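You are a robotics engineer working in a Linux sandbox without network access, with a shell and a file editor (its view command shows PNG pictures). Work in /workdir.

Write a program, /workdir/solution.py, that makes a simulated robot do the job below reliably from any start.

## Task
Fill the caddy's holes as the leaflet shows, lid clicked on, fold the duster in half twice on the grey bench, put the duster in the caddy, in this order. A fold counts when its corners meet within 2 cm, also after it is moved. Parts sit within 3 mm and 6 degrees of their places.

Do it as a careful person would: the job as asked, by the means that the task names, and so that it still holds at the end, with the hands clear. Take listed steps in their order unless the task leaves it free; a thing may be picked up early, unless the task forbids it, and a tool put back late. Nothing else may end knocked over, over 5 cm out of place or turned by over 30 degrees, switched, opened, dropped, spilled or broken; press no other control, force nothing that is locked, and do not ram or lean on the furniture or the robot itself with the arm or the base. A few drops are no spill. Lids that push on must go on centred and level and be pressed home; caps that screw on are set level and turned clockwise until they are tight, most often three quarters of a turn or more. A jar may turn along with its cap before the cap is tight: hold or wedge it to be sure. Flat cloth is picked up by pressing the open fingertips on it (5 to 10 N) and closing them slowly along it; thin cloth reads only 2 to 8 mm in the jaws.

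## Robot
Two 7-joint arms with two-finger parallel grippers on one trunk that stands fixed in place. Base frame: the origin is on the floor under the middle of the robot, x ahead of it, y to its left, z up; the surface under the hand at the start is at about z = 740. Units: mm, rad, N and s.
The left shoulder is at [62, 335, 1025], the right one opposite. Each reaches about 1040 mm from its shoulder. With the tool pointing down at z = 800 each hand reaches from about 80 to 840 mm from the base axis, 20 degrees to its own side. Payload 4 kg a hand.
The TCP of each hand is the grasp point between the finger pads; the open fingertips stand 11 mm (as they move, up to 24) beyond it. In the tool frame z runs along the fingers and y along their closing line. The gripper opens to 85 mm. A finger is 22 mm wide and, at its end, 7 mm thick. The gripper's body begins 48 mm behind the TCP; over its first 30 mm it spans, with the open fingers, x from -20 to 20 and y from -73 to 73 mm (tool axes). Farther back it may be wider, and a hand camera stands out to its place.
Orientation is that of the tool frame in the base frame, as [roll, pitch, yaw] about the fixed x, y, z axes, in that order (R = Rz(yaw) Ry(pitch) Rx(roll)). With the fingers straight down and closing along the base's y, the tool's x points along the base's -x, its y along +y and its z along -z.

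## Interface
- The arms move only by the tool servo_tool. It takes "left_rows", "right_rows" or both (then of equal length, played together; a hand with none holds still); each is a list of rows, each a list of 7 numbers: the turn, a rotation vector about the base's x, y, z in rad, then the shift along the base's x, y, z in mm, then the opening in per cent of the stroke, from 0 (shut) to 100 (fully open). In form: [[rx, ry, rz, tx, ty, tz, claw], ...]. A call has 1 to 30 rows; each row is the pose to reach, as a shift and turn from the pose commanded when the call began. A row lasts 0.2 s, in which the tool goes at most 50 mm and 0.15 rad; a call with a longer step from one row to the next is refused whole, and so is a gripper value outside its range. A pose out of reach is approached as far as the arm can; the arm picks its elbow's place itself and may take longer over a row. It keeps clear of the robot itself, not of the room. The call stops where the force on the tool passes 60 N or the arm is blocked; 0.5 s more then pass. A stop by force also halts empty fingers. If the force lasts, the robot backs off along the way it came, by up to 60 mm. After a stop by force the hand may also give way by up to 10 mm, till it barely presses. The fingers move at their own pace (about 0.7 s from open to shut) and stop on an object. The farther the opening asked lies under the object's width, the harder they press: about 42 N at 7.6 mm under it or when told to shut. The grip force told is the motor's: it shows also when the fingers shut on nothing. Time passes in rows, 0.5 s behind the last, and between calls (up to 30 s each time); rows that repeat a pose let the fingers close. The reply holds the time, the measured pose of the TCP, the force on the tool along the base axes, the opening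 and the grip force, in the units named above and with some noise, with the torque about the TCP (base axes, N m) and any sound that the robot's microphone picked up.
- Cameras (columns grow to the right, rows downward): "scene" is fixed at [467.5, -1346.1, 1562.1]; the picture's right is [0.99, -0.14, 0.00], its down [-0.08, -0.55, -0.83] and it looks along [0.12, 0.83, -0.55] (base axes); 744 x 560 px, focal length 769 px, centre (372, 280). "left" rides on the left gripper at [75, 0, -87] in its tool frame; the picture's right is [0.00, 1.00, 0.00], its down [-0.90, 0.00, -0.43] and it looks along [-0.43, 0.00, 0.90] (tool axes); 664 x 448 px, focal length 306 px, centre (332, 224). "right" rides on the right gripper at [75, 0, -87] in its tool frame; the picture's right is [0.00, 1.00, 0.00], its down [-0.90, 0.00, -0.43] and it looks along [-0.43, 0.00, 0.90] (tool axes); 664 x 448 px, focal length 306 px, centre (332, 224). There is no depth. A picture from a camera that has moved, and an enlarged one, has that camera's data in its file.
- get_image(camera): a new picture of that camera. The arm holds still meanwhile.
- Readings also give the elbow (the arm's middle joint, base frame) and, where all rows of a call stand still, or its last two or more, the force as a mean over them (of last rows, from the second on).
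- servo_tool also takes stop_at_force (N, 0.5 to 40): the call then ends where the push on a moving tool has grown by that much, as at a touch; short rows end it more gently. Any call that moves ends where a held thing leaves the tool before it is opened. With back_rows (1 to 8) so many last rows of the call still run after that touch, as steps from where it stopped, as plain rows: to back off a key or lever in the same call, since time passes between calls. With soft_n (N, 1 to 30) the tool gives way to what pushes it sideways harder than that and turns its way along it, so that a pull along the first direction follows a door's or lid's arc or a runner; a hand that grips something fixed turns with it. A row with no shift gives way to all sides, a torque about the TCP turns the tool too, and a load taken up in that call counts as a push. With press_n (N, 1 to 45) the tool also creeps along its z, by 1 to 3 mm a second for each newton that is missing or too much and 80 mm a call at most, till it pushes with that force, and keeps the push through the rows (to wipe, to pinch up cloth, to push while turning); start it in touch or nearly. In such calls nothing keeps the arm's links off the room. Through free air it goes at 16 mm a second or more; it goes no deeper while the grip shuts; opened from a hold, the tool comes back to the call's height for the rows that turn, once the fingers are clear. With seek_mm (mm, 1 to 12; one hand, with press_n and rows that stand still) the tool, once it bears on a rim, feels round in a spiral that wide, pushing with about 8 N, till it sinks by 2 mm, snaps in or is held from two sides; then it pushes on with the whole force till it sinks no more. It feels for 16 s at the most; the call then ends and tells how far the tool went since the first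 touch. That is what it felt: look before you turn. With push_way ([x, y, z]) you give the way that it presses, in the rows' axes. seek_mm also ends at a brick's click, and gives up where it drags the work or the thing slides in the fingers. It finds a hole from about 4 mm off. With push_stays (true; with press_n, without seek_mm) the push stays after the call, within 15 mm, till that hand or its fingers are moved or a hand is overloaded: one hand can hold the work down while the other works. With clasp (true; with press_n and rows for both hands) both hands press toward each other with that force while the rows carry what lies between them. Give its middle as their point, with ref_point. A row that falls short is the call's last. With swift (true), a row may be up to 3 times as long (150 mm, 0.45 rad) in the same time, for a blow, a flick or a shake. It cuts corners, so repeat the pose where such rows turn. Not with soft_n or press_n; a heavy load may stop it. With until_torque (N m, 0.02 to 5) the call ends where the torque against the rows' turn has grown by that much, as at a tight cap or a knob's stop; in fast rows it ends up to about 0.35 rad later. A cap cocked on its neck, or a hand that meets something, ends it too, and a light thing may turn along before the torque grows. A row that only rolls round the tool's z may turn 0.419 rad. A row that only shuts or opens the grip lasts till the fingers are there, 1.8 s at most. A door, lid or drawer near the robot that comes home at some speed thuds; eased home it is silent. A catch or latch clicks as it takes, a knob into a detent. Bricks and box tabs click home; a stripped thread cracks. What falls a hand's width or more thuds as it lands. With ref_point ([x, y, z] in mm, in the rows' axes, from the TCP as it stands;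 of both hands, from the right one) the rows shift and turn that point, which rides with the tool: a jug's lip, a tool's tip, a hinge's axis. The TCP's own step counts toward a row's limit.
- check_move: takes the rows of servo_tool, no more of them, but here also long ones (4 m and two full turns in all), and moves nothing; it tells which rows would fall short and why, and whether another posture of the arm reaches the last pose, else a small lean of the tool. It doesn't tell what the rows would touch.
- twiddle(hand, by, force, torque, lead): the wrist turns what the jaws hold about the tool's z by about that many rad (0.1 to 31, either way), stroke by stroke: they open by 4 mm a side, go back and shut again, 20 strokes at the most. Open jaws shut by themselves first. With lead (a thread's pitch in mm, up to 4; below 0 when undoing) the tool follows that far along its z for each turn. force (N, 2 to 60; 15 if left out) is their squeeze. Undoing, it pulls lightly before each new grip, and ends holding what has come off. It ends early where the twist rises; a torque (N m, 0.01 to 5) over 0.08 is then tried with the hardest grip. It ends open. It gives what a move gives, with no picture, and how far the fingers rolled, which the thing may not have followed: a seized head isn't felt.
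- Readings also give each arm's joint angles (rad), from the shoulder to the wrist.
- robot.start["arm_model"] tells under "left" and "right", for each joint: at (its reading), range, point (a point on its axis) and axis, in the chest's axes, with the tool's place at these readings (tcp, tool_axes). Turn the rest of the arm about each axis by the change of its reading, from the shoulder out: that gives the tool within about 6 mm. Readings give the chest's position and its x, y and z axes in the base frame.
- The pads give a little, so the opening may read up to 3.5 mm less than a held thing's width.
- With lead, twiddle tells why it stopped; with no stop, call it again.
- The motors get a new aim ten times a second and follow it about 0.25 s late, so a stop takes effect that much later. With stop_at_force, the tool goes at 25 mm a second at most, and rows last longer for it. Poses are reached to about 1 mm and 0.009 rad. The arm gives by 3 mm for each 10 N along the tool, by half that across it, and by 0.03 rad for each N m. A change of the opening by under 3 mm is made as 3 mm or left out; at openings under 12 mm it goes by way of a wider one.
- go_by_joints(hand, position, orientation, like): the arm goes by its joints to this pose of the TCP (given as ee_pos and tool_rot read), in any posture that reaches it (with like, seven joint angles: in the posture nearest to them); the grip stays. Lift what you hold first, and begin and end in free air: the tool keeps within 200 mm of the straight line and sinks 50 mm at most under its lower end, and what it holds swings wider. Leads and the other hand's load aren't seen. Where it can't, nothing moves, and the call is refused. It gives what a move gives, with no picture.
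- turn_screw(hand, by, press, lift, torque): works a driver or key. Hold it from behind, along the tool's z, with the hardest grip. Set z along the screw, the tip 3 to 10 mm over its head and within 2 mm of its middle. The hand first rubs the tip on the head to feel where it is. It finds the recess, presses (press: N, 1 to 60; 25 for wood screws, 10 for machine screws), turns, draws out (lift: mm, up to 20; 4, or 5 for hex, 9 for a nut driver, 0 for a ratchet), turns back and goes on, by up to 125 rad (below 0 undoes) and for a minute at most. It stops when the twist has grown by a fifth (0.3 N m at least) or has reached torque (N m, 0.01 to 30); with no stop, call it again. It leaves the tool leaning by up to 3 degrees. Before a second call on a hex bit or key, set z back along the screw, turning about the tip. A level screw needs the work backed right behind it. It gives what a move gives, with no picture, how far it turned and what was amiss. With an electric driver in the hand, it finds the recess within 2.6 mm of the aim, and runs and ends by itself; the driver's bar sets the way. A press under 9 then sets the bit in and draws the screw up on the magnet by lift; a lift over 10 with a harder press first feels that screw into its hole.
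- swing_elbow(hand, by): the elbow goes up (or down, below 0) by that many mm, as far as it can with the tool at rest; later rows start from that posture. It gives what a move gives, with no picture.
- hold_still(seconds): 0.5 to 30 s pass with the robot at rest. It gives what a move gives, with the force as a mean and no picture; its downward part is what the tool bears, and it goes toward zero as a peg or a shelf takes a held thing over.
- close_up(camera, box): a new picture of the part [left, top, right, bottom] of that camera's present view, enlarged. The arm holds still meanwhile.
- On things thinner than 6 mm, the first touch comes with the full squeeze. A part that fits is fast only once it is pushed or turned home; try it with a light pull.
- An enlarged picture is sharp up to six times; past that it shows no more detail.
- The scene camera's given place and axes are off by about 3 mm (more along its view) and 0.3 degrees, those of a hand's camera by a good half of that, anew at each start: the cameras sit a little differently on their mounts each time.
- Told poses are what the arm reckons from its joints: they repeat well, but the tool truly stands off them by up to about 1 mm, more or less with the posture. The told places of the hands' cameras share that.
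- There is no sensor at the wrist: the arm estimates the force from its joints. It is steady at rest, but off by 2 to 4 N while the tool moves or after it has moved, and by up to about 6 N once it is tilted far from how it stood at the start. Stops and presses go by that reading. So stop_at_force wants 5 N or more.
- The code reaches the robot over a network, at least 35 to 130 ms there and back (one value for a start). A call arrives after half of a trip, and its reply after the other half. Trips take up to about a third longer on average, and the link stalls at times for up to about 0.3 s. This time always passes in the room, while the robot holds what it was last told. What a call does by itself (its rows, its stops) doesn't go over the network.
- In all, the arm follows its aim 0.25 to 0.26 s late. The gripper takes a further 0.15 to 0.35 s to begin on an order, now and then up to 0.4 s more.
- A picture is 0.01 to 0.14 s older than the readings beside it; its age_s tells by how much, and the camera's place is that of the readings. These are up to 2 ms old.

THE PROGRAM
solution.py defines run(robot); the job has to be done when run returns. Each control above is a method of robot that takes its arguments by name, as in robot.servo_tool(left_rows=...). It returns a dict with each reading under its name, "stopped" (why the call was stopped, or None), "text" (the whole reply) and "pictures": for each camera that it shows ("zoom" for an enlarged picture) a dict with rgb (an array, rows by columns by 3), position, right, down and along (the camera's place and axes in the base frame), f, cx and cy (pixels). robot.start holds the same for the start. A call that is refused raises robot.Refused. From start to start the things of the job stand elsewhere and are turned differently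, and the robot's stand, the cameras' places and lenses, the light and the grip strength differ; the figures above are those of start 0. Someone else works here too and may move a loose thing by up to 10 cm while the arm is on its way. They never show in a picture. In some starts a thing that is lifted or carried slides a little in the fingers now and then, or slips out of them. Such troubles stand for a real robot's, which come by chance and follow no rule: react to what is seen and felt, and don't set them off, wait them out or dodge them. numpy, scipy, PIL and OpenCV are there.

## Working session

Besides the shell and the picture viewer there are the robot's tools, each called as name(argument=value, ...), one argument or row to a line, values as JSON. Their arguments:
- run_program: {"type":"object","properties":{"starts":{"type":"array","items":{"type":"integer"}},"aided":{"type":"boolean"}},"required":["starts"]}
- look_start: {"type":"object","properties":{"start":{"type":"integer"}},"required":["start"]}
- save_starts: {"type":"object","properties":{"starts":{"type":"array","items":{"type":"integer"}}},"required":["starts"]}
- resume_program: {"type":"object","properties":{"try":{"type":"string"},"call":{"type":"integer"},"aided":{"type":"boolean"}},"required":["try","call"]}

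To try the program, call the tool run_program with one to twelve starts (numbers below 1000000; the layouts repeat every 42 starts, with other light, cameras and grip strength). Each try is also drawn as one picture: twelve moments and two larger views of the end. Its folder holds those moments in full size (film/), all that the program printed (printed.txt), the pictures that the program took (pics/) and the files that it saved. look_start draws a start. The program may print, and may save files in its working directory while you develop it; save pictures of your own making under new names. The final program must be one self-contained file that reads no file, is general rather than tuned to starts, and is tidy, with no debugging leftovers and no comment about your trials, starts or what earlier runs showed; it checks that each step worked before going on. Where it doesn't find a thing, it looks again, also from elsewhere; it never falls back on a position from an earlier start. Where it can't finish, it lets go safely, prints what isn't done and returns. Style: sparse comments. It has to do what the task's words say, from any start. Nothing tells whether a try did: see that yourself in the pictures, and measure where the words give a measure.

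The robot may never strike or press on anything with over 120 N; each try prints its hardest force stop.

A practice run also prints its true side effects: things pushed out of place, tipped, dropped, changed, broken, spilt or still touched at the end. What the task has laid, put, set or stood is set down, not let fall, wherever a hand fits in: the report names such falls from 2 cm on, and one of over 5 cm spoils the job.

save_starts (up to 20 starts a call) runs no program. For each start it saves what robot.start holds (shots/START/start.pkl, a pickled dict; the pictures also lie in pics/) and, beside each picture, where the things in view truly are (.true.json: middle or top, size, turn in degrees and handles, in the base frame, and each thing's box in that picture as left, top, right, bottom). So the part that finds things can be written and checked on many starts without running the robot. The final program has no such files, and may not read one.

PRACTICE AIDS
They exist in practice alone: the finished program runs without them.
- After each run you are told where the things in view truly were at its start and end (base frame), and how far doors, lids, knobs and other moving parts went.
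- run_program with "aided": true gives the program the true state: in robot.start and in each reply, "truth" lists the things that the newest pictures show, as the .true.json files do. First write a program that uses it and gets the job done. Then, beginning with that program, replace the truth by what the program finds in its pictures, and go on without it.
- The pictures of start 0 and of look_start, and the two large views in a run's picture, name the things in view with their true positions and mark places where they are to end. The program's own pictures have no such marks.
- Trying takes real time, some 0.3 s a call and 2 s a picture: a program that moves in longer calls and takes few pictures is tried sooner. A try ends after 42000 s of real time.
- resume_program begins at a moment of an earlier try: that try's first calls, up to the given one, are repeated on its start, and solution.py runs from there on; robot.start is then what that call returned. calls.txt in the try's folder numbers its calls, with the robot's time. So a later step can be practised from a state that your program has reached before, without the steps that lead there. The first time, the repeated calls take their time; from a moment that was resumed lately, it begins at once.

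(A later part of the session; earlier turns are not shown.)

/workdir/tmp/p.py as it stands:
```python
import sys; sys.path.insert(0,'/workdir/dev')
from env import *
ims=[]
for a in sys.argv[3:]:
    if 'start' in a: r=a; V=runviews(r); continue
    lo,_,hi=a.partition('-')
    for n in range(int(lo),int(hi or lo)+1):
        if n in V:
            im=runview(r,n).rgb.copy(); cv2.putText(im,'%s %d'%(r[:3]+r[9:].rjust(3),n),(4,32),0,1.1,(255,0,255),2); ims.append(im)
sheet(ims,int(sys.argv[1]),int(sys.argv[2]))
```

```bash
cd /workdir && sed -n 85,112p runs/097_start219/notes.txt | cut -c1-200; sed -n '175,191p;276,298p' runs/097_start219/trace.txt | sed 's/J\[[^]]*\]//g' | cut -c1-250; python3 tmp/p.py 4 460 097_start219 171 172 178 179 180 181 191 275 299 303 304
```

```text
[151 t257] pinched [2.0] [0.0]
[151 t257] lifted [[571, 204, 760], [463, 174, 763], [590, -67, 741], [534, 78, 742]] sides [132, 112, 273, 155] open 0.35 top 798.00 w 2.00 10.40
[151 t257] SAY k2
[162 t273] pulls 242.48 294.48 [-0.9  -1.1  -0.45 -0.6  -0.25 -0.15 -0.5  -0.3   1.6   3.95]
[162 t273] span 284.48
[162 t273] hanging [[394, 151, 850], [350, 214, 1072], [346, -82, 1036], [340, -102, 924]] sides [269, 234, 298, 113] open 0.22 top 1095.00 w 2.00 10.40
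[169 t288] LOOK 0 area 0.60 GLANCE [[378, 141, 741], [555, 206, 753], [512, -76, 745], [499, -136, 760]] sides [302, 188, 285, 63] open 0.60 top 801.00 w 2.00 85.20
[175 t296] LOOK 0 area 0.61 [[378, 141, 741], [554, 212, 741], [512, -76, 745], [499, -136, 760]] sides [302, 189, 291, 63] open 0.62 top 775.00 w 85.20 85.20
[175 t296] box [236.8 322.5] 0.78
[175 t296] CHECKPOINT f0_2
[175 t296] NEAT 0 [236.8 322.5] 0.78 True gap 0
[175 t296] breadth 19.38
[175 t296] breadth 33.78
[175 t296] SAY N
[175 t296] TROUBLE no hand gets at the duster
[181 t298] LOOK 0 area 0.61 [[378, 141, 741], [554, 212, 741], [512, -76, 745], [499, -136, 760]] sides [302, 189, 291, 63] open 0.62 top 775.00 w 85.20 85.20
[181 t298] box [236.9 323.7] 0.77
[181 t298] CHECKPOINT f0_3
[181 t298] NEAT 0 [236.9 323.7] 0.77 True gap 0
[181 t298] breadth 19.42
[181 t298] breadth 34.79
[181 t298] SAY N
[194 t338] LOOK 0 area 0.61 [[375, 132, 741], [555, 208, 741], [509, -83, 745], [502, -129, 766]] sides [291, 195, 294, 51] open 0.63 top 774.00 w 85.20 85.20
[194 t338] box [239.  324.2] 0.77
[194 t338] CHECKPOINT f0_4
[194 t338] NEAT 0 [239.  324.2] 0.77 True gap 0
[194 t338] breadth 19.34
[194 t338] breadth 59.77
175 t296.4 (647s) close_up {'camera': 'right', 'box': [115, 1, 534, 284]}  
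176 t297.5 (647s) servo_tool {'left_rows': 1, 'right_rows': 1} l [ 469.9  169.9 1083.4] hd-6 lean[ 11. -21.] w85.2 F[-0.6  0.5 -0.8]  r [ 469.7  -95.6 1081.8] hd11 lean[10. 21.] w85.2 F[-0.4 -1.2  0.6]   C[[378, 141, 741], [554, 212, 741], [512, -76,
177 t298.3 (648s) servo_tool {'left_rows': 1, 'right_rows': 1} l [ 472.6  176.2 1083.4] hd-6 lean[ 11. -21.] w85.2 F[-0.2 -0.2 -0.8]  r [ 471.3  -89.  1081.7] hd11 lean[11. 21.] w85.2 F[ 0.  -0.6 -0.5]   C[[378, 141, 741], [554, 212, 741], [512, -76,
178 t298.3 (648s) get_image {'camera': 'left'}  
179 t298.3 (648s) get_image {'camera': 'right'}  
180 t298.3 (649s) close_up {'camera': 'left', 'box': [125, 5, 542, 287]}  
181 t298.3 (649s) close_up {'camera': 'right', 'box': [120, 6, 538, 288]}  
182 t302.6 (652s) servo_tool {'left_rows': 13, 'right_rows': 13} l [ 502.  -135.7  832.6] hd-23 lean[0. 0.] w43.9 F[-0.8 -0.2 -0.3]  r [ 385.9 -509.4  950.3] hd0 lean[-0. -0.] w44.5 F[ 0.5 -1.2  0.2]   C[[378, 141, 741], [554, 212, 741], [512, -76, 7
183 t303.9 (653s) servo_tool {'left_rows': 4} l [ 501.7 -136.5  770. ] hd-23 lean[-0. -0.] w43.9 F[-0.6  0.  -1.3]   C[[378, 141, 741], [554, 212, 741], [512, -76, 745], [499, -136, 760]] 
184 t305.1 (655s) servo_tool {'left_rows': 3} l [ 501.  -136.8  768.7] hd-23 lean[ 0. -0.] w44.5 F[-1.   0.1  5.7]   C[[378, 141, 741], [554, 212, 741], [512, -76, 745], [499, -136, 760]] 
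185 t306.2 (657s) servo_tool {'left_rows': 3, 'press_n': 10, 'push_way': [0, 0, -1]} l [ 500.3 -138.5  768. ] hd-23 lean[-0. -1.] w45.2 F[-2.8 -1.   9.5]   C[[378, 141, 741], [554, 212, 741], [512, -76, 745], [499, -136, 760]] 
186 t328.8 (740s) servo_tool {'left_rows': 12, 'press_n': 10, 'push_way': [0, 0, -1]} l [ 500.  -140.3  771.1] hd-21 lean[-0. -0.] w18.5 F[-4.5 -3.   9.3]   C[[375, 132, 741], [555, 208, 741], [509, -84, 745], [502, -137, 764]] 
187 t330.2 (746s) servo_tool {'left_rows': 1} l [ 499.9 -135.2  771.6] hd-23 lean[-0. -0.] w8.1 F[-0.4 -0.9 -3.6]   C[[375, 132, 741], [555, 208, 741], [509, -83, 745], [501, -132, 765]] 
188 t332.8 (752s) servo_tool {'left_rows': 5} l [ 501.  -136.2  773.2] hd-23 lean[ 0. -0.] w40.0 F[-0.6 -0.9 -0.8]   C[[375, 132, 741], [555, 208, 741], [509, -83, 745], [502, -129, 766]] 
189 t334.4 (754s) servo_tool {'left_rows': 5} l [ 501.1 -136.1  873.3] hd-23 lean[ 0. -0.] w40.0 F[ 0.2 -1.1 -0.6]   C[[375, 132, 741], [555, 208, 741], [509, -83, 745], [502, -129, 766]] 
190 t338.3 (757s) servo_tool {'left_rows': 13, 'right_rows': 13} l [ 472.6  176.8 1083.4] hd-6 lean[ 10. -21.] w85.2 F[ 1.  -0.5 -0.8]  r [ 472.1  -90.3 1081.9] hd10 lean[11. 21.] w85.2 F[ 0.3 -1.3 -0.3]   C[[375, 132, 741], [555, 208, 741], [509, -8
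191 t338.3 (758s) get_image {'camera': 'left'}  
276 t513.5 (1416s) servo_tool {'left_rows': 18, 'right_rows': 18} l [422.4 164.7 828.7] hd-96 lean[-0.  0.] w62.0 F[-0.8 -1.1  0.2]  r [370.9 -75.4 828. ] hd69 lean[-0. -0.] w62.4 F[ 1.8 -1.6 -0.1]   C[[571, 203, 747], [420, 187, 741], [341, -84, 781
277 t515.1 (1420s) servo_tool {'left_rows': 4, 'right_rows': 4} l [423.2 164.8 765.5] hd-96 lean[0. 0.] w62.0 F[ 0.3  0.6 -0.6]  r [368.2 -73.3 768.8] hd68 lean[ 0. -0.] w67.2 F[-2.8  1.6  7.4]   C[[570, 202, 745], [420, 187, 741], [328, -93, 767], [
278 t516.5 (1426s) servo_tool {'left_rows': 4, 'right_rows': 4} l [423.  165.6 760.6] hd-96 lean[-0. -0.] w62.4 F[-0.7  0.6  3.1]  r [369.5 -75.3 760.1] hd68 lean[-0.  0.] w68.0 F[-3.5  2.6 10.9]   C[[570, 201, 745], [419, 190, 741], [330, -95, 758],
279 t517.6 (1431s) servo_tool {'left_rows': 3, 'right_rows': 3, 'press_n': 10, 'push_way': [0, 0, -1]} l [423.2 165.4 760.1] hd-96 lean[-0. -0.] w63.2 F[-2.4  1.9 11.2]  r [369.6 -75.4 760.2] hd68 lean[-0.  0.] w68.0 F[-3.2  2.9  9.3]   C[[570, 201, 
280 t573.4 (1747s) servo_tool {'left_rows': 12, 'right_rows': 12, 'press_n': 10, 'push_way': [0, 0, -1]} l [421.5 159.3 766.7] hd-96 lean[0. 0.] w2.3 F[-2.9  0.4 10.9]  r [371.4 -71.4 764.9] hd68 lean[-0.  0.] w34.1 F[-3.9 -1.6 10.9]   C[[540, 202, 7
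281 t604.5 (1974s) servo_tool {'right_rows': 9, 'press_n': 10, 'push_way': [0, 0, -1]} r [372.4 -71.  765. ] hd68 lean[-0.  1.] w34.1 F[-2.9 -1.6  9.9]   C[[540, 202, 747], [438, 182, 740], [348, -97, 757], [534, -92, 764]] 
282 t635.7 (2195s) servo_tool {'right_rows': 9, 'press_n': 10, 'push_way': [0, 0, -1]} r [372.5 -70.9 765.1] hd69 lean[0. 0.] w34.1 F[-2.8 -0.4 10.2]   C[[540, 202, 747], [438, 182, 740], [348, -97, 757], [534, -92, 764]] 
283 t637.6 (2206s) servo_tool {'left_rows': 4, 'right_rows': 4} l [421.4 159.2 801.6] hd-96 lean[ 0. -0.] w2.3 F[-0.4  0.7  0. ]  r [373.6 -72.6 801.5] hd68 lean[0. 0.] w2.3 F[ 0.7 -1.7 -0.4]   C[[535, 204, 748], [424, 182, 741], [361, -104, 774], [5
284 t641.5 (2225s) servo_tool {'left_rows': 17, 'right_rows': 17} l [ 372.1  157.  1100.3] hd-84 lean[-5.  2.] w2.3 F[-1.6  0.7 -1.6]  r [ 372.6  -79.3 1099.5] hd80 lean[-0.  0.] w2.3 F[ 0.5 -0.7  0.2]   C[[423, 248, 914], [345, 184, 1027], [367, -11
285 t642.7 (2230s) servo_tool {'left_rows': 3, 'right_rows': 3} l [ 372.1  146.7 1100.7] hd-84 lean[-5.  2.] w2.3 F[-2.1  0.9 -1.5]  r [ 372.3  -68.5 1099.4] hd80 lean[-0.  0.] w2.3 F[ 0.4 -1.4  0.3]   C[[425, 245, 918], [341, 175, 1031], [366, -103,
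286 t643.9 (2235s) servo_tool {'left_rows': 3, 'right_rows': 3} l [ 372.3  150.8 1100. ] hd-84 lean[-5.  2.] w2.3 F[-1.5 -0.1 -1.5]  r [ 372.5  -74.2 1099.5] hd80 lean[-0.  0.] w2.3 F[ 0.5 -0.9 -0.7]   C[[420, 248, 914], [345, 179, 1028], [366, -108,
287 t645.0 (2239s) servo_tool {'left_rows': 3, 'right_rows': 3} l [ 372.   155.  1100.6] hd-84 lean[-5.  2.] w2.3 F[-1.9 -0.4 -1. ]  r [ 372.4  -76.8 1099.3] hd80 lean[-0.  0.] w2.3 F[ 1.1 -0.9  0.3]   C[[419, 249, 914], [346, 183, 1027], [366, -111,
288 t646.2 (2244s) servo_tool {'left_rows': 3, 'right_rows': 3} l [ 371.8  158.8 1100.6] hd-84 lean[-5.  2.] w2.3 F[-1.7  0.5 -1.6]  r [ 372.7  -81.9 1100.1] hd80 lean[-0.  0.] w2.3 F[ 1.2 -1.5  0.7]   C[[415, 249, 912], [343, 185, 1027], [367, -116,
289 t647.3 (2249s) servo_tool {'left_rows': 3, 'right_rows': 3} l [ 372.6  163.4 1100.1] hd-84 lean[-5.  2.] w2.3 F[-1.2  0.8 -1.6]  r [ 373.   -85.4 1099.2] hd80 lean[-0.  0.] w2.3 F[ 1.4 -1.4 -0.8]   C[[412, 252, 910], [343, 186, 1026], [367, -120,
290 t648.5 (2255s) servo_tool {'left_rows': 3, 'right_rows': 3} l [ 371.5  166.5 1099.7] hd-84 lean[-6.  3.] w2.3 F[-2.2  0.2 -1.7]  r [ 372.2  -88.4 1099.2] hd80 lean[-0.  0.] w2.3 F[ 0.7 -0.4 -0.2]   C[[409, 252, 909], [340, 185, 1027], [366, -123,
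291 t649.6 (2260s) servo_tool {'left_rows': 3, 'right_rows': 3} l [ 372.1  171.2 1100.6] hd-84 lean[-5.  2.] w2.3 F[-1.   0.9 -1.2]  r [ 372.8  -94.  1099.7] hd80 lean[-0.  0.] w2.3 F[ 0.9 -1.6  0.4]   C[[405, 254, 908], [337, 182, 1031], [367, -128,
292 t650.8 (2265s) servo_tool {'left_rows': 3, 'right_rows': 3} l [ 372.   174.5 1100.7] hd-84 lean[-5.  2.] w2.3 F[-0.9 -0.3 -0.8]  r [ 373.2  -96.8 1099.4] hd80 lean[-0.  0.] w2.3 F[ 0.3 -0.8 -0.3]   C[[405, 256, 907], [333, 182, 1035], [367, -131,
293 t651.9 (2270s) servo_tool {'left_rows': 3, 'right_rows': 3} l [ 372.2  178.6 1100.5] hd-84 lean[-6.  2.] w2.3 F[-1.1 -3.  -0.9]  r [ 372.6 -100.6 1099.7] hd80 lean[-0.  1.] w2.3 F[0.4 2.  0.4]   C[[398, 257, 906], [333, 181, 1037], [367, -133, 10
294 t654.5 (2282s) servo_tool {'left_rows': 10, 'right_rows': 10} l [ 344.3  174.5 1015.4] hd-84 lean[-5.  3.] w2.3 F[-0.8 -0.4 -0.6]  r [ 345.8  -98.1 1014.4] hd80 lean[-0. -0.] w2.3 F[ 0.1 -0.7 -0.1]   C[[384, 254, 824], [309, 183, 948], [340, -131
295 t658.5 (2299s) servo_tool {'left_rows': 17, 'right_rows': 17} l [570.4 174.5 797. ] hd-84 lean[-0. -0.] w2.3 F[-0.2  0.4 -0.6]  r [572.7 -96.2 796. ] hd80 lean[0. 0.] w2.3 F[ 0.2 -0.2  0.2]   C[[406, 254, 741], [525, 181, 742], [567, -129, 766], 
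296 t663.2 (2320s) servo_tool {'right_rows': 17} r [603.3 -96.5 876.7] hd80 lean[0. 0.] w26.4 F[ 1.  -1.4 -0.4]   C[[405, 254, 741], [525, 182, 742], [565, -122, 741], [366, -26, 746]] 
297 t664.4 (2324s) servo_tool {'left_rows': 3} l [570.3 181.6 797.8] hd-84 lean[ -0. -17.] w2.3 F[-2.1  0.2 -1.6]   C[[405, 255, 741], [526, 182, 741], [571, -115, 741], [368, -27, 746]] 
298 t667.7 (2338s) servo_tool {'right_rows': 14} r [ 422.8  -77.  1084.1] hd13 lean[ 6. 19.] w85.2 F[ 0.9 -1.4 -0.6]   C[[405, 255, 741], [526, 182, 741], [571, -115, 741], [368, -27, 746]] 
```

View /workdir/tmp/a.png

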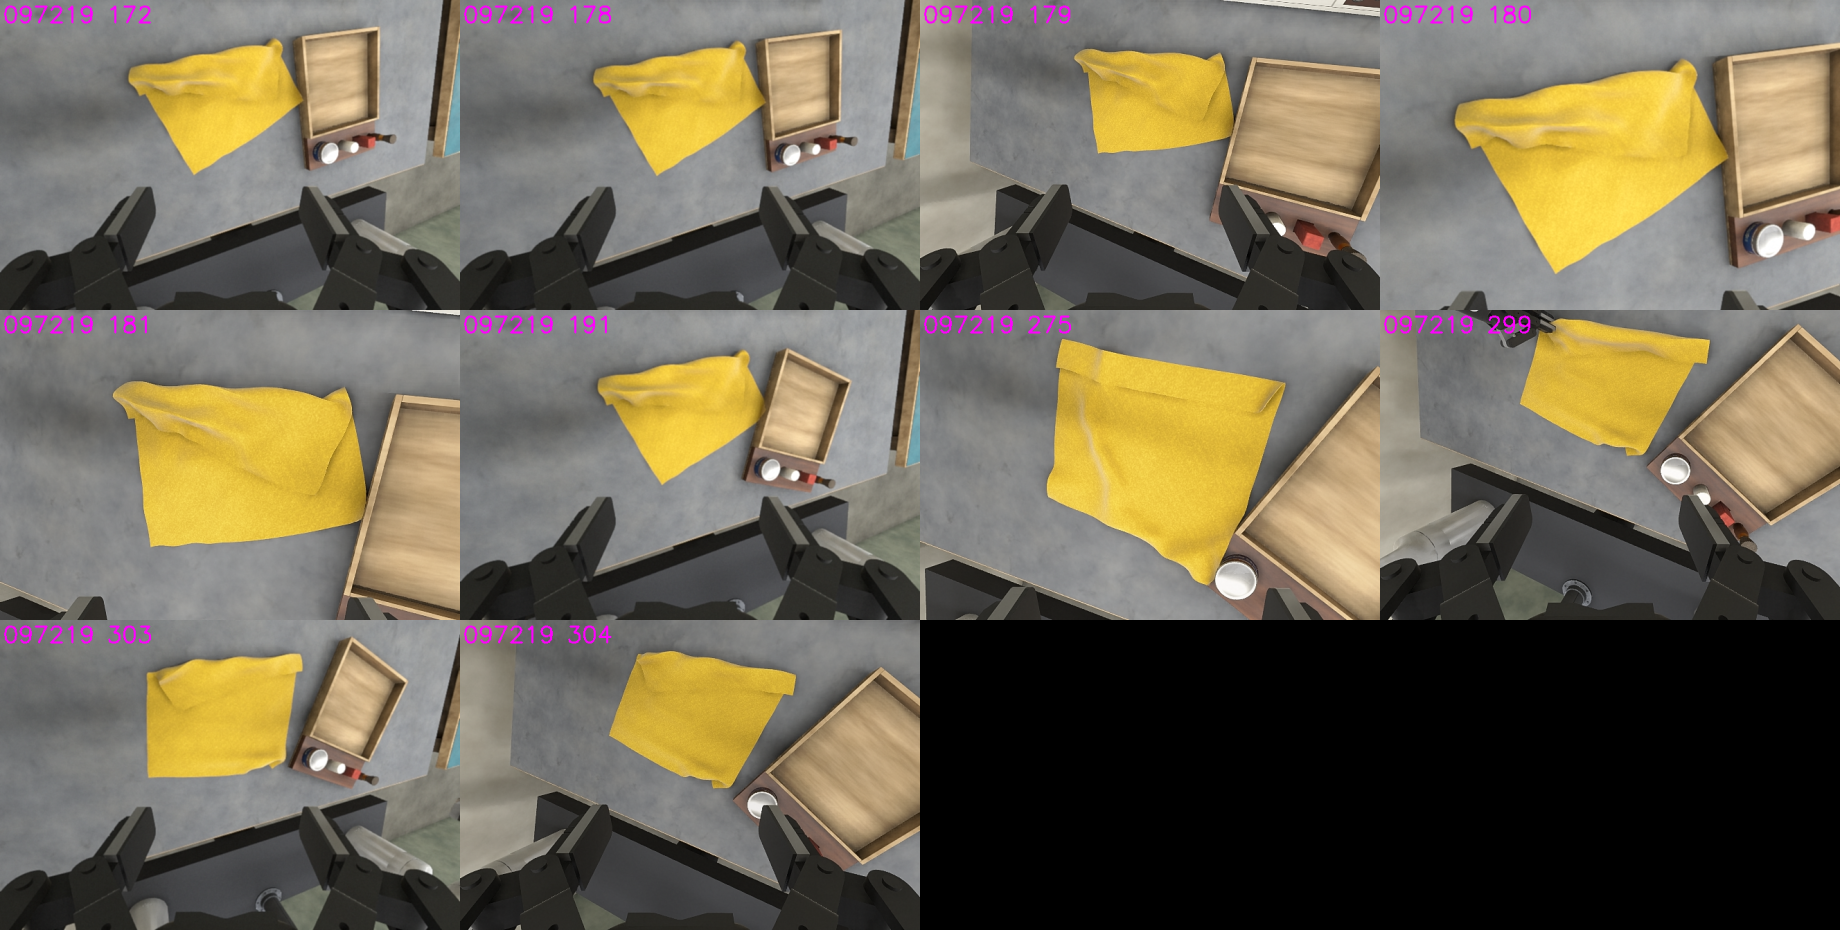

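```bash
cd /workdir && mkdir -p tmp/src_101 && cp src/*.py tmp/src_101/ && wc src/*.py && cat src/h_duster.py
```

```text
   317   1640  13163 src/a_motion.py
   396   2676  20401 src/b_vision.py
   410   2542  21105 src/c_world.py
   543   3371  28775 src/d_parts.py
   114    876   7415 src/e_outline.py
   264   1729  13898 src/f_cloth.py
   279   2067  16966 src/g_brink.py
   434   3021  25775 src/h_duster.py
    28     81    862 src/i_run.py
  2785  18003 148360 total
OPENING = 62.0
WHOLE = CLOTH - 14
MOST_EARS = 12
Pass = collections.namedtuple("Pass", "cost spots start goal")


class Duster:
    """Spreads the duster, folds it and puts it away. An edge is a frame whose yaw points off the cloth."""

    def __init__(self, place):
        self.place, self.rig, self.hands = place, place.rig, Hands(place)
        self.middle = place.heap.mean(0) if len(place.heap) else place.bench[:2] - [150, 0]
        place.heap = place.heap[:0]
        self.folds = self.scoops = self.setbacks = self.ears = 0
        self.tried, self.released, self.balked = [], [], []
        self.hold, self.keeper, self.open_way = {}, "left", 0.0
        self.brink = Brink(self.hands)
        self.square = np.array([max(self.brink.x + 30, 290) + HALF, self.brink.wide.y, 0.0])
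        self.far_edge = ahead(self.square, HALF - 32)

    def lookout(self, hand, point):
        options = []
        for back, height in itertools.product(np.arange(-120, 500, 40), (440, 380)):
            camera = at(point + [-30, 170 * SIDE[hand]], BENCH_Z + height)
            camera[:2] -= back * unit((camera - SHOULDER[hand])[:2])
            sight = unit(at(point, BENCH_Z) - camera)
            axes = turn(np.cross(-UP, sight)) @ tool_axes(bearing(camera - SHOULDER[hand]) / 2, 0.2)
            pos = camera - axes @ CAMERA_AT
            options.append((abs(back) / 100 - height / 100 + 30 * max(strain(hand, pos, axes) - 0.7, 0), pos, axes))
        return cheapest(options)[1:]

    def seek(self):
        place = self.place
        for middle in [place.bench[:2] + [x, y] for x in (-200, 20) for y in (0, 380, -380)]:
            with contextlib.suppress(Failed):
                return Outline([place.overlook(middle)], middle)
        raise Failed("the duster was not found")

    def level(self):
        return float(self.place.ground(self.middle)) + CLOTH_Z - BENCH_Z

    def look(self):
        """The duster's outline in two wide views and in two close ones."""
        for _ in range(3):
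            aim = self.middle
            self.hands.go({hand: self.lookout(hand, aim) for hand in HANDS}, STROKE)
            try:
                outline = Outline([self.place.picture(hand) for hand in HANDS], aim)
            except Failed:
                outline = self.seek()
            self.middle = outline.middle
            if outline.whole and norm(outline.middle - aim) < 70 or norm(outline.middle - aim) < 20:
                break
        self.brink.sight_rim(outline.views)
        radius, z = np.linalg.norm(outline.points - self.middle, axis=1).max() + 15, self.level()
        close = Outline([self.rig.peer(hand, at(self.middle, z), radius) for hand in HANDS], self.middle, z)
        cnote(self, "LOOK %d area %.2f" % (self.folds, close.area / CLOTH ** 2))
        return outline, close

    def doubt(self, tip):
        return tip.doubt + 0.7 * sum(norm(tip.point - spot) < 55 for spot in self.tried)

    def passes(self, cost, first, second):
        """The ways to lay the duster out from pinches at two spots."""
        for hands, flip in ((HANDS[::-1], 0), (HANDS, math.pi)):
            start = at((first + second) / 2, wrap(bearing(second - first) - math.pi / 2 + flip))
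            if abs(start[2]) < 1.9:
                yield Pass(cost + 0.1 * start[2] ** 2, dict(zip(hands, (first, second))), start, self.far_edge)

    def corner_pairs(self, outline, tips, shortest=160):
        """Passes that take the duster by what may be neighbouring corners."""
        for first, second in itertools.permutations(tips, 2):
            chord = norm(second.point - first.point)
            edge = at((first.point + second.point) / 2, bearing(second.point - first.point) - math.pi / 2)
            beyond = into(edge, outline.points)[0]
            if chord < shortest or beyond.max() > 30 - beyond.min():
                continue
            skew = abs(wrap(first.outward - edge[2] + math.pi / 4)) + abs(wrap(second.outward - edge[2] - math.pi / 4))
            again = sum(any(norm(tip.point - spot) < 80 for spot in self.released) for tip in (first, second))
            cost = self.doubt(first) + self.doubt(second) + 0.4 * skew + max(0, 280 - chord) / 22 + beyond.max() / 50
            cost += 4 * (chord > CLOTH + 15) + 7 * (again == 2) + 2.5 * again * outline.lies_open
            yield from self.passes(cost, corner_spot(first, edge[2]), corner_spot(second, edge[2]))

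    def choose(self, passes, weight=0.25):
        """The cheapest of these passes that the hands can make, with its plan in place of its spots."""
        best, self.hands.opening = Pass(math.inf, None, None, None), OPENING
        for one in sorted(passes, key=lambda one: one.cost):
            if one.cost < best.cost:
                effort, plan = self.hands.plan(one.spots, {hand: moved(spot, one.start, one.goal) for hand, spot in one.spots.items()})
                balks = sum(norm(one.spots[hand][:2] - spot[:2]) < 45 for hand, spot in self.balked if hand in one.spots)
                best = cheapest([best, one._replace(cost=one.cost + weight * effort + balks, spots=plan)])
        return best

    def take(self, chosen):
        """Pinches the duster up; two hands draw together a little as they do."""
        hands, plan = self.hands, chosen.spots
        if plan is None:
            raise Failed("no hand gets at the duster")
        note("PASS", "".join(h[0] for h in plan), chosen.cost, 0, [tipinfo(self.rig, s[0]) for s in plan.values()], "|", chosen.start, chosen.goal)
        self.tried = self.tried[-4:] + [spot[:2] for spot, _ in plan.values()]
        self.balked += [(hand, spot) for hand, (spot, _) in plan.items()]
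        hands.go(hands.over(plan, 70), hands.opening)
        middle = np.mean([spot[:2] for spot, _ in plan.values()], 0)
        hands.pinch(plan, {hand: 6 * unit(middle - spot[:2]) for hand, (spot, _) in plan.items()})
        cnote(self, "lifted")
        self.balked, self.hold = [], {}
        for hand in hands.shut():
            roll = self.rig.roll(hand) + chosen.goal[2] - chosen.start[2]
            self.hold[hand] = moved(hands.spot(hand), chosen.start, np.zeros(3)) - (roll - np.clip(roll, -2.4, 2.4)) * UP

    def stops(self, frame, *steps):
        """The stops for the held edge at these distances ahead of a frame and heights."""
        return [(height, {hand: moved(spot, np.zeros(3), ahead(frame, by)) for hand, spot in self.hold.items()}) for by, height in steps]

    def hoist(self, start, goal, top, first=1.0):
        """Lifts the held cloth clear and brings it to the goal, turning it nearer to there where room is short."""
        shares = (0, first), (0.25, 1), (0.5, 1), (0.75, 1), (1, 1)
        turns = [start + at(shift, 0) for shift in ((0, 0), (goal - start) / 2, self.square - start, goal - start)]
        self.hands.sweep([[self.stops(one + t * (goal - one), (0, share * top))[0] for t, share in shares] for one in turns])

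    def trails(self, edge, span, *steps):
        """Lists of stops for the held edge with the hands so far apart, or else aside and closer."""
        line = self.hold["left"][:2] - self.hold["right"][:2]
        for width, aside in itertools.product((span, min(span, 260), min(span, 200)), (0, 40, -40)):
            wider = turn(edge[2] * UP) @ at((width - norm(line)) / 2 * unit(line), 0)
            for farthest in (0, -45):
                yield [(height, {hand: spot + SIDE[hand] * wider for hand, spot in spots.items()})
                       for height, spots in self.stops(edge + [0, aside, 0], *[(min(by, farthest), height) for by, height in steps])]

    def spread(self, start, goal, slack=False):
        """Hangs the held duster, takes up any slack between the hands and trails it over the bench's front edge."""
        hands, span, front = self.hands, self.hands.span() - 6, self.brink.x - 35 - goal[0]
        with contextlib.suppress(Slipped):
            self.hoist(start, ahead(goal, -200), 335, 0.6)
            span = hands.stretch(380) if slack else span
            note("span", span)
            cnote(self, "hanging")
            over_edge = self.trails(goal, span, (front, 330), (front, 140), (front + 170, 70))
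            on_bench = self.trails(goal, span, (-307, 305), (-227, 250))
            hands.sweep(on_bench if self.brink.is_tight() else itertools.chain(over_edge, on_bench), 110)
        with contextlib.suppress(Slipped):
            hands.sweep(self.trails(goal, span, (-22, 45), (0, 32)), 100)
        self.middle, self.tried, self.released = self.square[:2], [], []

    def diagonal(self, hand):
        return ahead(at(self.square, SIDE[hand] * math.pi / 4), 200)

    def trail_alone(self, hand):
        """Hangs the duster from one hand and trails it along a diagonal of its place."""
        spot, goal = self.hands.spot(hand), self.diagonal(hand)
        self.hold = {hand: (spot[2] - goal[2]) * UP}
        self.place.park(OTHER[hand])
        self.hoist(at((spot[:2] + self.middle) / 2, goal[2]), ahead(goal, -370), 415)
        self.hands.sweep([self.stops(goal, (-370, 395), (-22 - back, 45), (-back, 32)) for back in (0, 40, 80)], 110)
        self.middle, self.tried, self.released = self.square[:2], [], []

    def set_down(self, hands):
        self.released += [self.hands.tip(hand)[:2] for hand in hands]
        self.hands.release(hands, FORWARD, 10)

    def regrips(self, tips, hand):
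        """Passes in which a hand takes a corner that has trailed freely, while the other hand keeps its hold."""
        kept = self.hands.spot(OTHER[hand])
        for tip in tips:
            line = tip.point - kept[:2]
            spot = corner_spot(tip, bearing(line) + math.copysign(math.pi / 2, wrap(tip.outward - bearing(line))))
            start = at((spot + kept) / 2, wrap(bearing(SIDE[hand] * (spot - kept)) - math.pi / 2))
            if norm(line) > 170 and line[0] < -70 and abs(start[2]) < 1.9:
                cost = tip.doubt + max(255 - norm(line), norm(line) - 290, 0) / 50 + max(0, abs(wrap(tip.outward - math.pi)) - 0.9)
                yield Pass(cost, {hand: spot}, start, self.far_edge)

    def hand_over_hand(self, chosen, keeper, keep=0):
        """Makes a pass, and more of them with one hand keeping its hold, until the duster shows a whole edge.

        A grip on a clean corner is kept for two more passes: with the second, both ridges run along the held edge.
        """
        self.take(chosen)
        for passes_left in range(6, -1, -1):
            free, alone = OTHER[keeper], len(self.hands.shut()) == 1
            if alone:
                dev_say("L")
                self.trail_alone(keeper)
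            else:
                self.spread(at((chosen.start[:2] + self.middle) / 2, chosen.start[2]), chosen.goal, slack=True)
                keeper, free = (keeper, free) if self.rig.width(keeper) > 0.5 else (free, keeper)
                self.set_down([free])
            with contextlib.suppress(Failed):
                self.hands.sweep([[(32, {keeper: self.hands.spot(keeper)})]], tilt=np.array([0, 0.3 * SIDE[free]]))
            self.hands.check_hold([keeper])
            self.hands.go({free: self.lookout(free, self.middle)}, STROKE)
            outline = Outline([self.place.picture(free)], self.middle)
            dev_glance(self, outline, free)
            tips = [tip for tip in outline.tips() if norm(tip.point - self.hands.tip(keeper)[:2]) > 120]
            chosen, self.middle = self.choose(self.regrips(tips, free)), outline.middle
            if not passes_left or outline.lies_open and keep != 1 or any(one.cost < 3.3 for one in self.corner_pairs(outline, tips, WHOLE)):
                break
            if chosen.cost < (7 if alone else 4.5):
                self.take(chosen)
                keeper, keep = (keeper, keep - 1) if keep and chosen.cost < 3.5 and outline.area > 0.35 * CLOTH ** 2 else (free, 2)
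                dev_say("k%d" % keep)
            elif alone or passes_left < 3 or outline.area > 0.31 * CLOTH ** 2:
                break
        self.set_down([keeper])

    def lay_out(self, outline, known=()):
        """Takes the duster up with both hands where that promises most, and spreads it."""
        tips, chosen = outline.tips(), self.choose(self.corner_pairs(outline, known))
        if chosen.spots is None:
            chosen = self.choose(self.corner_pairs(outline, tips))
        if chosen.cost > 14:
            return self.fetch(tips)
        dev_say("C")
        doubts = {hand: min(tip.doubt + norm(tip.point - spot[:2]) / 20 for tip in tips) for hand, (spot, _) in chosen.spots.items()}
        self.hand_over_hand(chosen, min(HANDS, key=doubts.get))

    def single_passes(self, tips):
        for tip, hand in itertools.product(tips, HANDS):
            goal = self.diagonal(hand)
            for more, spot in [(0, diagonal_spot(tip))] + [(0.5, corner_spot(tip, tip.outward + side)) for side in (-1, 1)]:
                yield Pass(self.doubt(tip) + more, {hand: spot}, at(spot, goal[2]), goal)

    def fetch(self, tips):
        """Takes the duster up by one of these corners, and spreads it."""
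        chosen = self.choose(self.single_passes(tips))
        self.hand_over_hand(chosen, min(chosen.spots or HANDS))

    def near_corners(self, outline, shortest):
        """The corners of an edge that lies straight and flat along the bench's front, if there is one."""
        for left, right in itertools.permutations(outline.tips(), 2):
            line = left.point - right.point
            skew = abs(wrap(left.outward - bearing(line) - math.pi / 4)) + abs(wrap(right.outward - bearing(line) - 3 * math.pi / 4))
            if abs(wrap(bearing(line) - math.pi / 2)) < 0.35 and shortest < norm(line) < CLOTH + 11 and skew < 0.6:
                note("near edge", norm(line), left.doubt, right.doubt, skew, tipinfo(self.rig, left.point), tipinfo(self.rig, right.point))
                if max(left.doubt, right.doubt) < 2.2 and norm((left.point + right.point) / 2 - ahead(self.square, -HALF)[:2]) < 120:
                    return {"left": left, "right": right}
        return None

    def near_ears(self, outline):
        """The turned-in corners at the near edge, if the duster lies open."""
        left, right = (outline.points[np.argmax(outline.points @ [-1, SIDE[hand]])] for hand in HANDS)
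        edge, length = at((left + right) / 2, bearing(left - right) + math.pi / 2), norm(left - right)
        is_edge = outline.lies_open and -55 < length - CLOTH < 11 and abs(outline.depth(edge)) < 25
        return list(outline.dog_ears(corners_of(edge, length))) if is_edge and self.ears <= MOST_EARS else []

    def free_sides(self, tips):
        """Spreads a duster with a side turned in: a ridge across that side would keep it so, and one along it does not."""
        self.keeper = keeper = OTHER[self.keeper]
        spots = {hand: corner_spot(tip, SIDE[hand] * math.pi / 2 if hand == keeper else math.pi) for hand, tip in tips.items()}
        self.hand_over_hand(self.choose(self.passes(0, *spots.values())), keeper, 1)

    def open_out(self, wide, close):
        """Folds the duster if it lies ready for that, or else frees a corner or a side of it or lays it out anew."""
        whole, narrowed, ears = self.near_corners(wide, WHOLE), self.near_corners(wide, 230), self.near_ears(close)
        self.scoops, self.ears = self.scoops + 1 if whole and not ears and self.scoops < 3 else 0, self.ears + bool(ears)
        if ears and self.ears % 3 and ears[0][0] > self.brink.x + 15:
            dev_say("N")
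            self.hands.nip(ahead(ears[0], 4 * (self.ears % 3) - 13) + QUARTER)
        elif self.scoops:
            self.fold({hand: tip.point for hand, tip in whole.items()})
        elif narrowed and wide.lies_open and not whole and self.setbacks < 2:
            dev_say("SIDE")
            self.free_sides(narrowed)
        else:
            self.lay_out(wide)

    def side_edges(self):
        """Places for the open edge of the doubled duster that leave one end of it to the bench's front, with their costs."""
        brink = self.brink
        for back, aside, yaw, side, flip in itertools.product((15, 60), (-60, 0, 60, 120), (-0.25, 0, 0.25), (1, -1), (1, -1)):
            strip = ahead(np.array([brink.x + back + 100 * abs(yaw), brink.narrow.y + aside, yaw]), HALF)
            edge = ahead(strip + [0, 0, side * math.pi / 2], HALF / 2)
            held = at(edge, yaw + flip * side * math.pi / 2)
            room = self.place.room_on_bench(out_of(edge, lattice(np.linspace(-HALF, 65, 4), np.linspace(-HALF, HALF, 5)))).min()
            cost = back / 200 + abs(aside) / 200 + 3 * abs(yaw) + (max(0, 14 - room) / 14) ** 2
            for height, spots in self.stops(held, (55 * flip, CLOTH - 6), (-190 * flip, 180), (0, 20)) if cost < 4 else ():
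                poses = {hand: carrying(hand, spot, height) for hand, spot in spots.items()}
                cost += sum(effort / 2 + max(0, 10 - self.place.clearance(posed_arm(hand, *pose, 26))) / 4 for hand, (effort, pose) in poses.items())
            yield cost + 9 * (room < -14), edge, held, flip

    def fold(self, corners):
        """Hangs the duster by its near corners, trails the lower half onto the bench and lays the held corners on the others."""
        hands, brink = self.hands, self.brink
        brink.face_to_face()
        self.middle, self.released = np.array([brink.x + 130, brink.wide.y]), []
        brink.take_edge(corners, 200)
        start = at((hands.tip("left") + hands.tip("right")) / 2, 0)
        self.hold = {hand: np.array([0, hands.span() / 2, -math.pi / 2]) * SIDE[hand] for hand in HANDS}
        edge, held, flip = cheapest(self.side_edges())[1:]
        note("X fold", edge, flip)
        self.hoist(ahead(start, 60), ahead(held, 55 * flip), CLOTH + 19)
        cnote(self, "hang")
        steps = (55, CLOTH - 6), (25, CLOTH - 56), (-130, 200), (-182, 180), (-170, 132)
        hands.sweep([self.stops(held, *[(by * flip, height) for by, height in steps])], 90)
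        self.middle, forward = ahead(edge, -HALF / 2)[:2], way(edge[2])
        cnote(self, "trailed")
        ends, ears = [], []
        for hand, corner in zip(HANDS[::-flip], corners_of(edge, CLOTH)):
            outline = brink.sight(hand, corner, CLOTH_Z, 90)
            ends.append(outline.corner(corner, 60))
            ears += outline.dog_ears([corner])
        note("far", *ends, norm(ends[1] - ends[0]))
        if ears and self.ears <= MOST_EARS:
            dev_say("EAR")
            self.ears += 3 - self.ears % 3
            self.spread(ahead(held, -170 * flip), ahead(self.square, HALF + 10))
            return self.set_down(HANDS)
        held = at(np.mean(ends, 0), held[2] + wrap(bearing(ends[1] - ends[0]) - math.pi / 2 - edge[2]))
        steps = (-105, 108), (-55, 58), (-DEPTH - 3, 9)
        hands.sweep([self.stops(held, *[(by * flip, height) for by, height in steps])], 70, -0.3 * forward)
        self.folds, self.open_way, self.ears = 1, edge[2], 0
        dev_held(hands)
        hands.release(HANDS, forward, DEPTH)

    def fold_again(self, corners, length):
        open_side = nearer_hand(way(self.open_way))
        with self.brink.side_by_side():
            self.middle = np.array([self.brink.x + 110, self.brink.narrow.y])
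            self.brink.take_edge(corners, length, OTHER[open_side])
            self.brink.lay_on(length, open_side)
            self.folds, self.open_way = 2, SIDE[open_side] * math.pi / 4

    def tray_routes(self, stands):
        """Ways to trail the hanging packet over a wall into the tray, as (cost, stand, direction, poses)."""
        tray = out_of(self.place.caddy, TRAY_MIDDLE)
        steps = [(-190, 270, 0), (-190, 228, 0), (-140, 200, 0), (-60, 125, -0.1), (35, 50, -0.3), (102 - CORNER_DEPTH, 18, -0.4)]
        for stand, quarter, face in itertools.product(stands, (0.5, 1.5, 2.5, 3.5), (0, math.pi)):
            cost, hand, _, slant = stand
            upright = turn(face * UP) @ leaning(-SIDE[hand] * math.pi / 2, (0, slant))
            yaw, poses = self.place.caddy[2] + quarter * math.pi / 2, []
            for forward, height, wanted in steps:
                tip, options = at(tray + forward * way(yaw), CADDY_FLOOR + height), []
                for tilt in np.arange(-0.5, 0.51, 0.1):
                    axes = turn(yaw * UP) @ rolled(upright, tilt)
                    pos = tip - fingertip(2) * axes[:, 2]
                    effort = max(strain(hand, pos + at(more * way(yaw), more), axes) for more in (0, 35))
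                    options.append((abs(tilt - wanted) + 2 * effort ** 6, pos, axes))
                more, *pose = cheapest(options)
                cost += more / 2 + max(0, 12 - self.place.clearance(posed_arm(hand, *pose, 26))) / 3
                poses.append(tuple(pose))
            hem = out_of(at(tray, yaw), lattice((-210,), (-80, 0, 80), (TRAY_TOP + 10, TRAY_TOP + 150)))
            cost += max(0, 15 - self.place.leaflet_distance(hem).min()) / 5
            yield cost + 4.5 * (face == 0) + 3 * (quarter < 2), stand, way(yaw), poses

    def stow(self, corner):
        """Takes the folded duster by its open corner and lays it in the tray."""
        place, brink, rig = self.place, self.brink, self.rig
        place.seek_caddy()
        stand, direction, poses = cheapest(self.tray_routes([cheapest(brink.corner_stands(hand)) for hand in HANDS]))[1:]
        hand, y, slant = stand[1:]
        note("X stow", hand, slant, direction, poses[0][1][:2, 1] @ direction, y, stand[0], wrap(bearing(direction) - place.caddy[2]))
        brink.present(corner, y)
        self.middle, self.open_way = np.array([brink.x + 80, y]), math.pi
        cnote(self, "drawn")
        brink.take_corner(hand, y, slant)
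        self.folds = 0
        cnote(self, "hang")
        zoom_scene(rig, self.hands.tip(hand) - 90 * UP, 130)
        below = (self.hands.tip(hand) + lattice((0,), (-50, 0, 50), (-170, -110, -50)) - rig.pos(hand)) @ rig.axes(hand)
        for _ in range(3):
            place.travel(hand, *poses[0], load=np.c_[below, np.full(len(below), 25)])
            planned = place.caddy
            if not place.find_caddy([place.picture(hand)]):
                place.find_caddy([place.picture("scene")])
            if norm((place.caddy - planned)[:2]) < 6:
                break
            direction, poses = cheapest(self.tray_routes([stand]))[2:]
        self.middle = out_of(place.caddy, TRAY_MIDDLE)
        rig.follow({hand: poses[1:]}, speed=70)
        zoom_scene(rig, at(self.middle, 760), 130)
        self.hands.release([hand], direction, CORNER_DEPTH - 10, 10)
        self.folds, self.open_way = 2, bearing(direction)
        place.unwind(hand)

    def corners_meet(self, corner):
        """Looks closely, and twice if in doubt, whether the layers' corners lie together."""
        z, aim, gaps = self.level(), ahead(corner, -17), []
        for slant in (0.55, 0.25):
            with contextlib.suppress(Failed):
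                self.place.overlook(aim, 230, slant=-slant * way(corner[2]))
            gaps.append(corner_gap(self.rig.peer(nearer_hand(aim), at(aim, z), 55), corner, z))
            dev_gap(self, corner, z, gaps[-1])
            if np.mean(gaps) < 19:
                return True
        return False

    def is_neat(self, outline, size, corners):
        """Whether the duster has the shape that its folds should give it, with its corners together."""
        if self.folds == 0 or np.abs(size - 1.025 * np.array([CLOTH / self.folds, HALF])).max() > 9.5:
            return False
        return outline.area > 0.915 * size.prod() and all(map(self.corners_meet, corners))

    def unfold(self, outline, loose, in_tray):
        """Opens the duster again by its top layer, pinching well inside the loose corners."""
        inner = [Tip(ahead(corner, -28)[:2], corner[2], 1.0, 0) for corner in loose if self.folds and outline.depth(ahead(corner, -50)) > 10]
        self.folds, self.tried, self.released = 0, self.tried if self.folds == 0 else [], []
        if in_tray or len(inner) == len(loose) == 1:
            self.fetch(inner + [tip._replace(doubt=tip.doubt + 2) for tip in outline.tips()])
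        else:
            self.lay_out(outline, inner)

    def advance(self):
        """Looks at the duster and takes it one step on, or back if the last one went wrong; tells whether it is put away."""
        wide, close = self.look()
        frame, size = close.box(0.0)
        in_tray = self.place.ground(frame) != BENCH_Z
        corners = [at(out_of(frame, size / 2 * signs), frame[2] + bearing(signs)) for signs in lattice((-1, 1), (-1, 1))]
        loose = sorted(corners, key=lambda corner: abs(wrap(corner[2] - self.open_way)))[:3 - self.folds]
        dev_neat(self, close, frame, size)
        if self.folds == 0 and not in_tray:
            self.open_out(wide, close)
        elif self.setbacks > 4 or not self.is_neat(close, size, loose):
            note("NOT NEAT")
            self.unfold(wide, loose, in_tray)
        elif self.folds == 1:
            near = corners_of(ahead(frame + [0, 0, math.pi], size[0] / 2), size[1])
            self.fold_again({hand: close.corner(corner, 60) for hand, corner in zip(HANDS, near)}, size[0])
        elif not in_tray:
            self.stow(at(close.corner(loose[0], 40), loose[0][2]))
        else:
            return True
        return False

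    def put_away(self):
        for _ in range(100):
            try:
                if self.advance():
                    return
                self.setbacks = 0
            except Failed as trouble:
                print(f"{trouble}; trying again")
                dev_trouble(self, trouble)
                self.setbacks += 1
                self.hands.let_go(self.square[:2])
        raise Failed("the duster could not be folded and put away")
```

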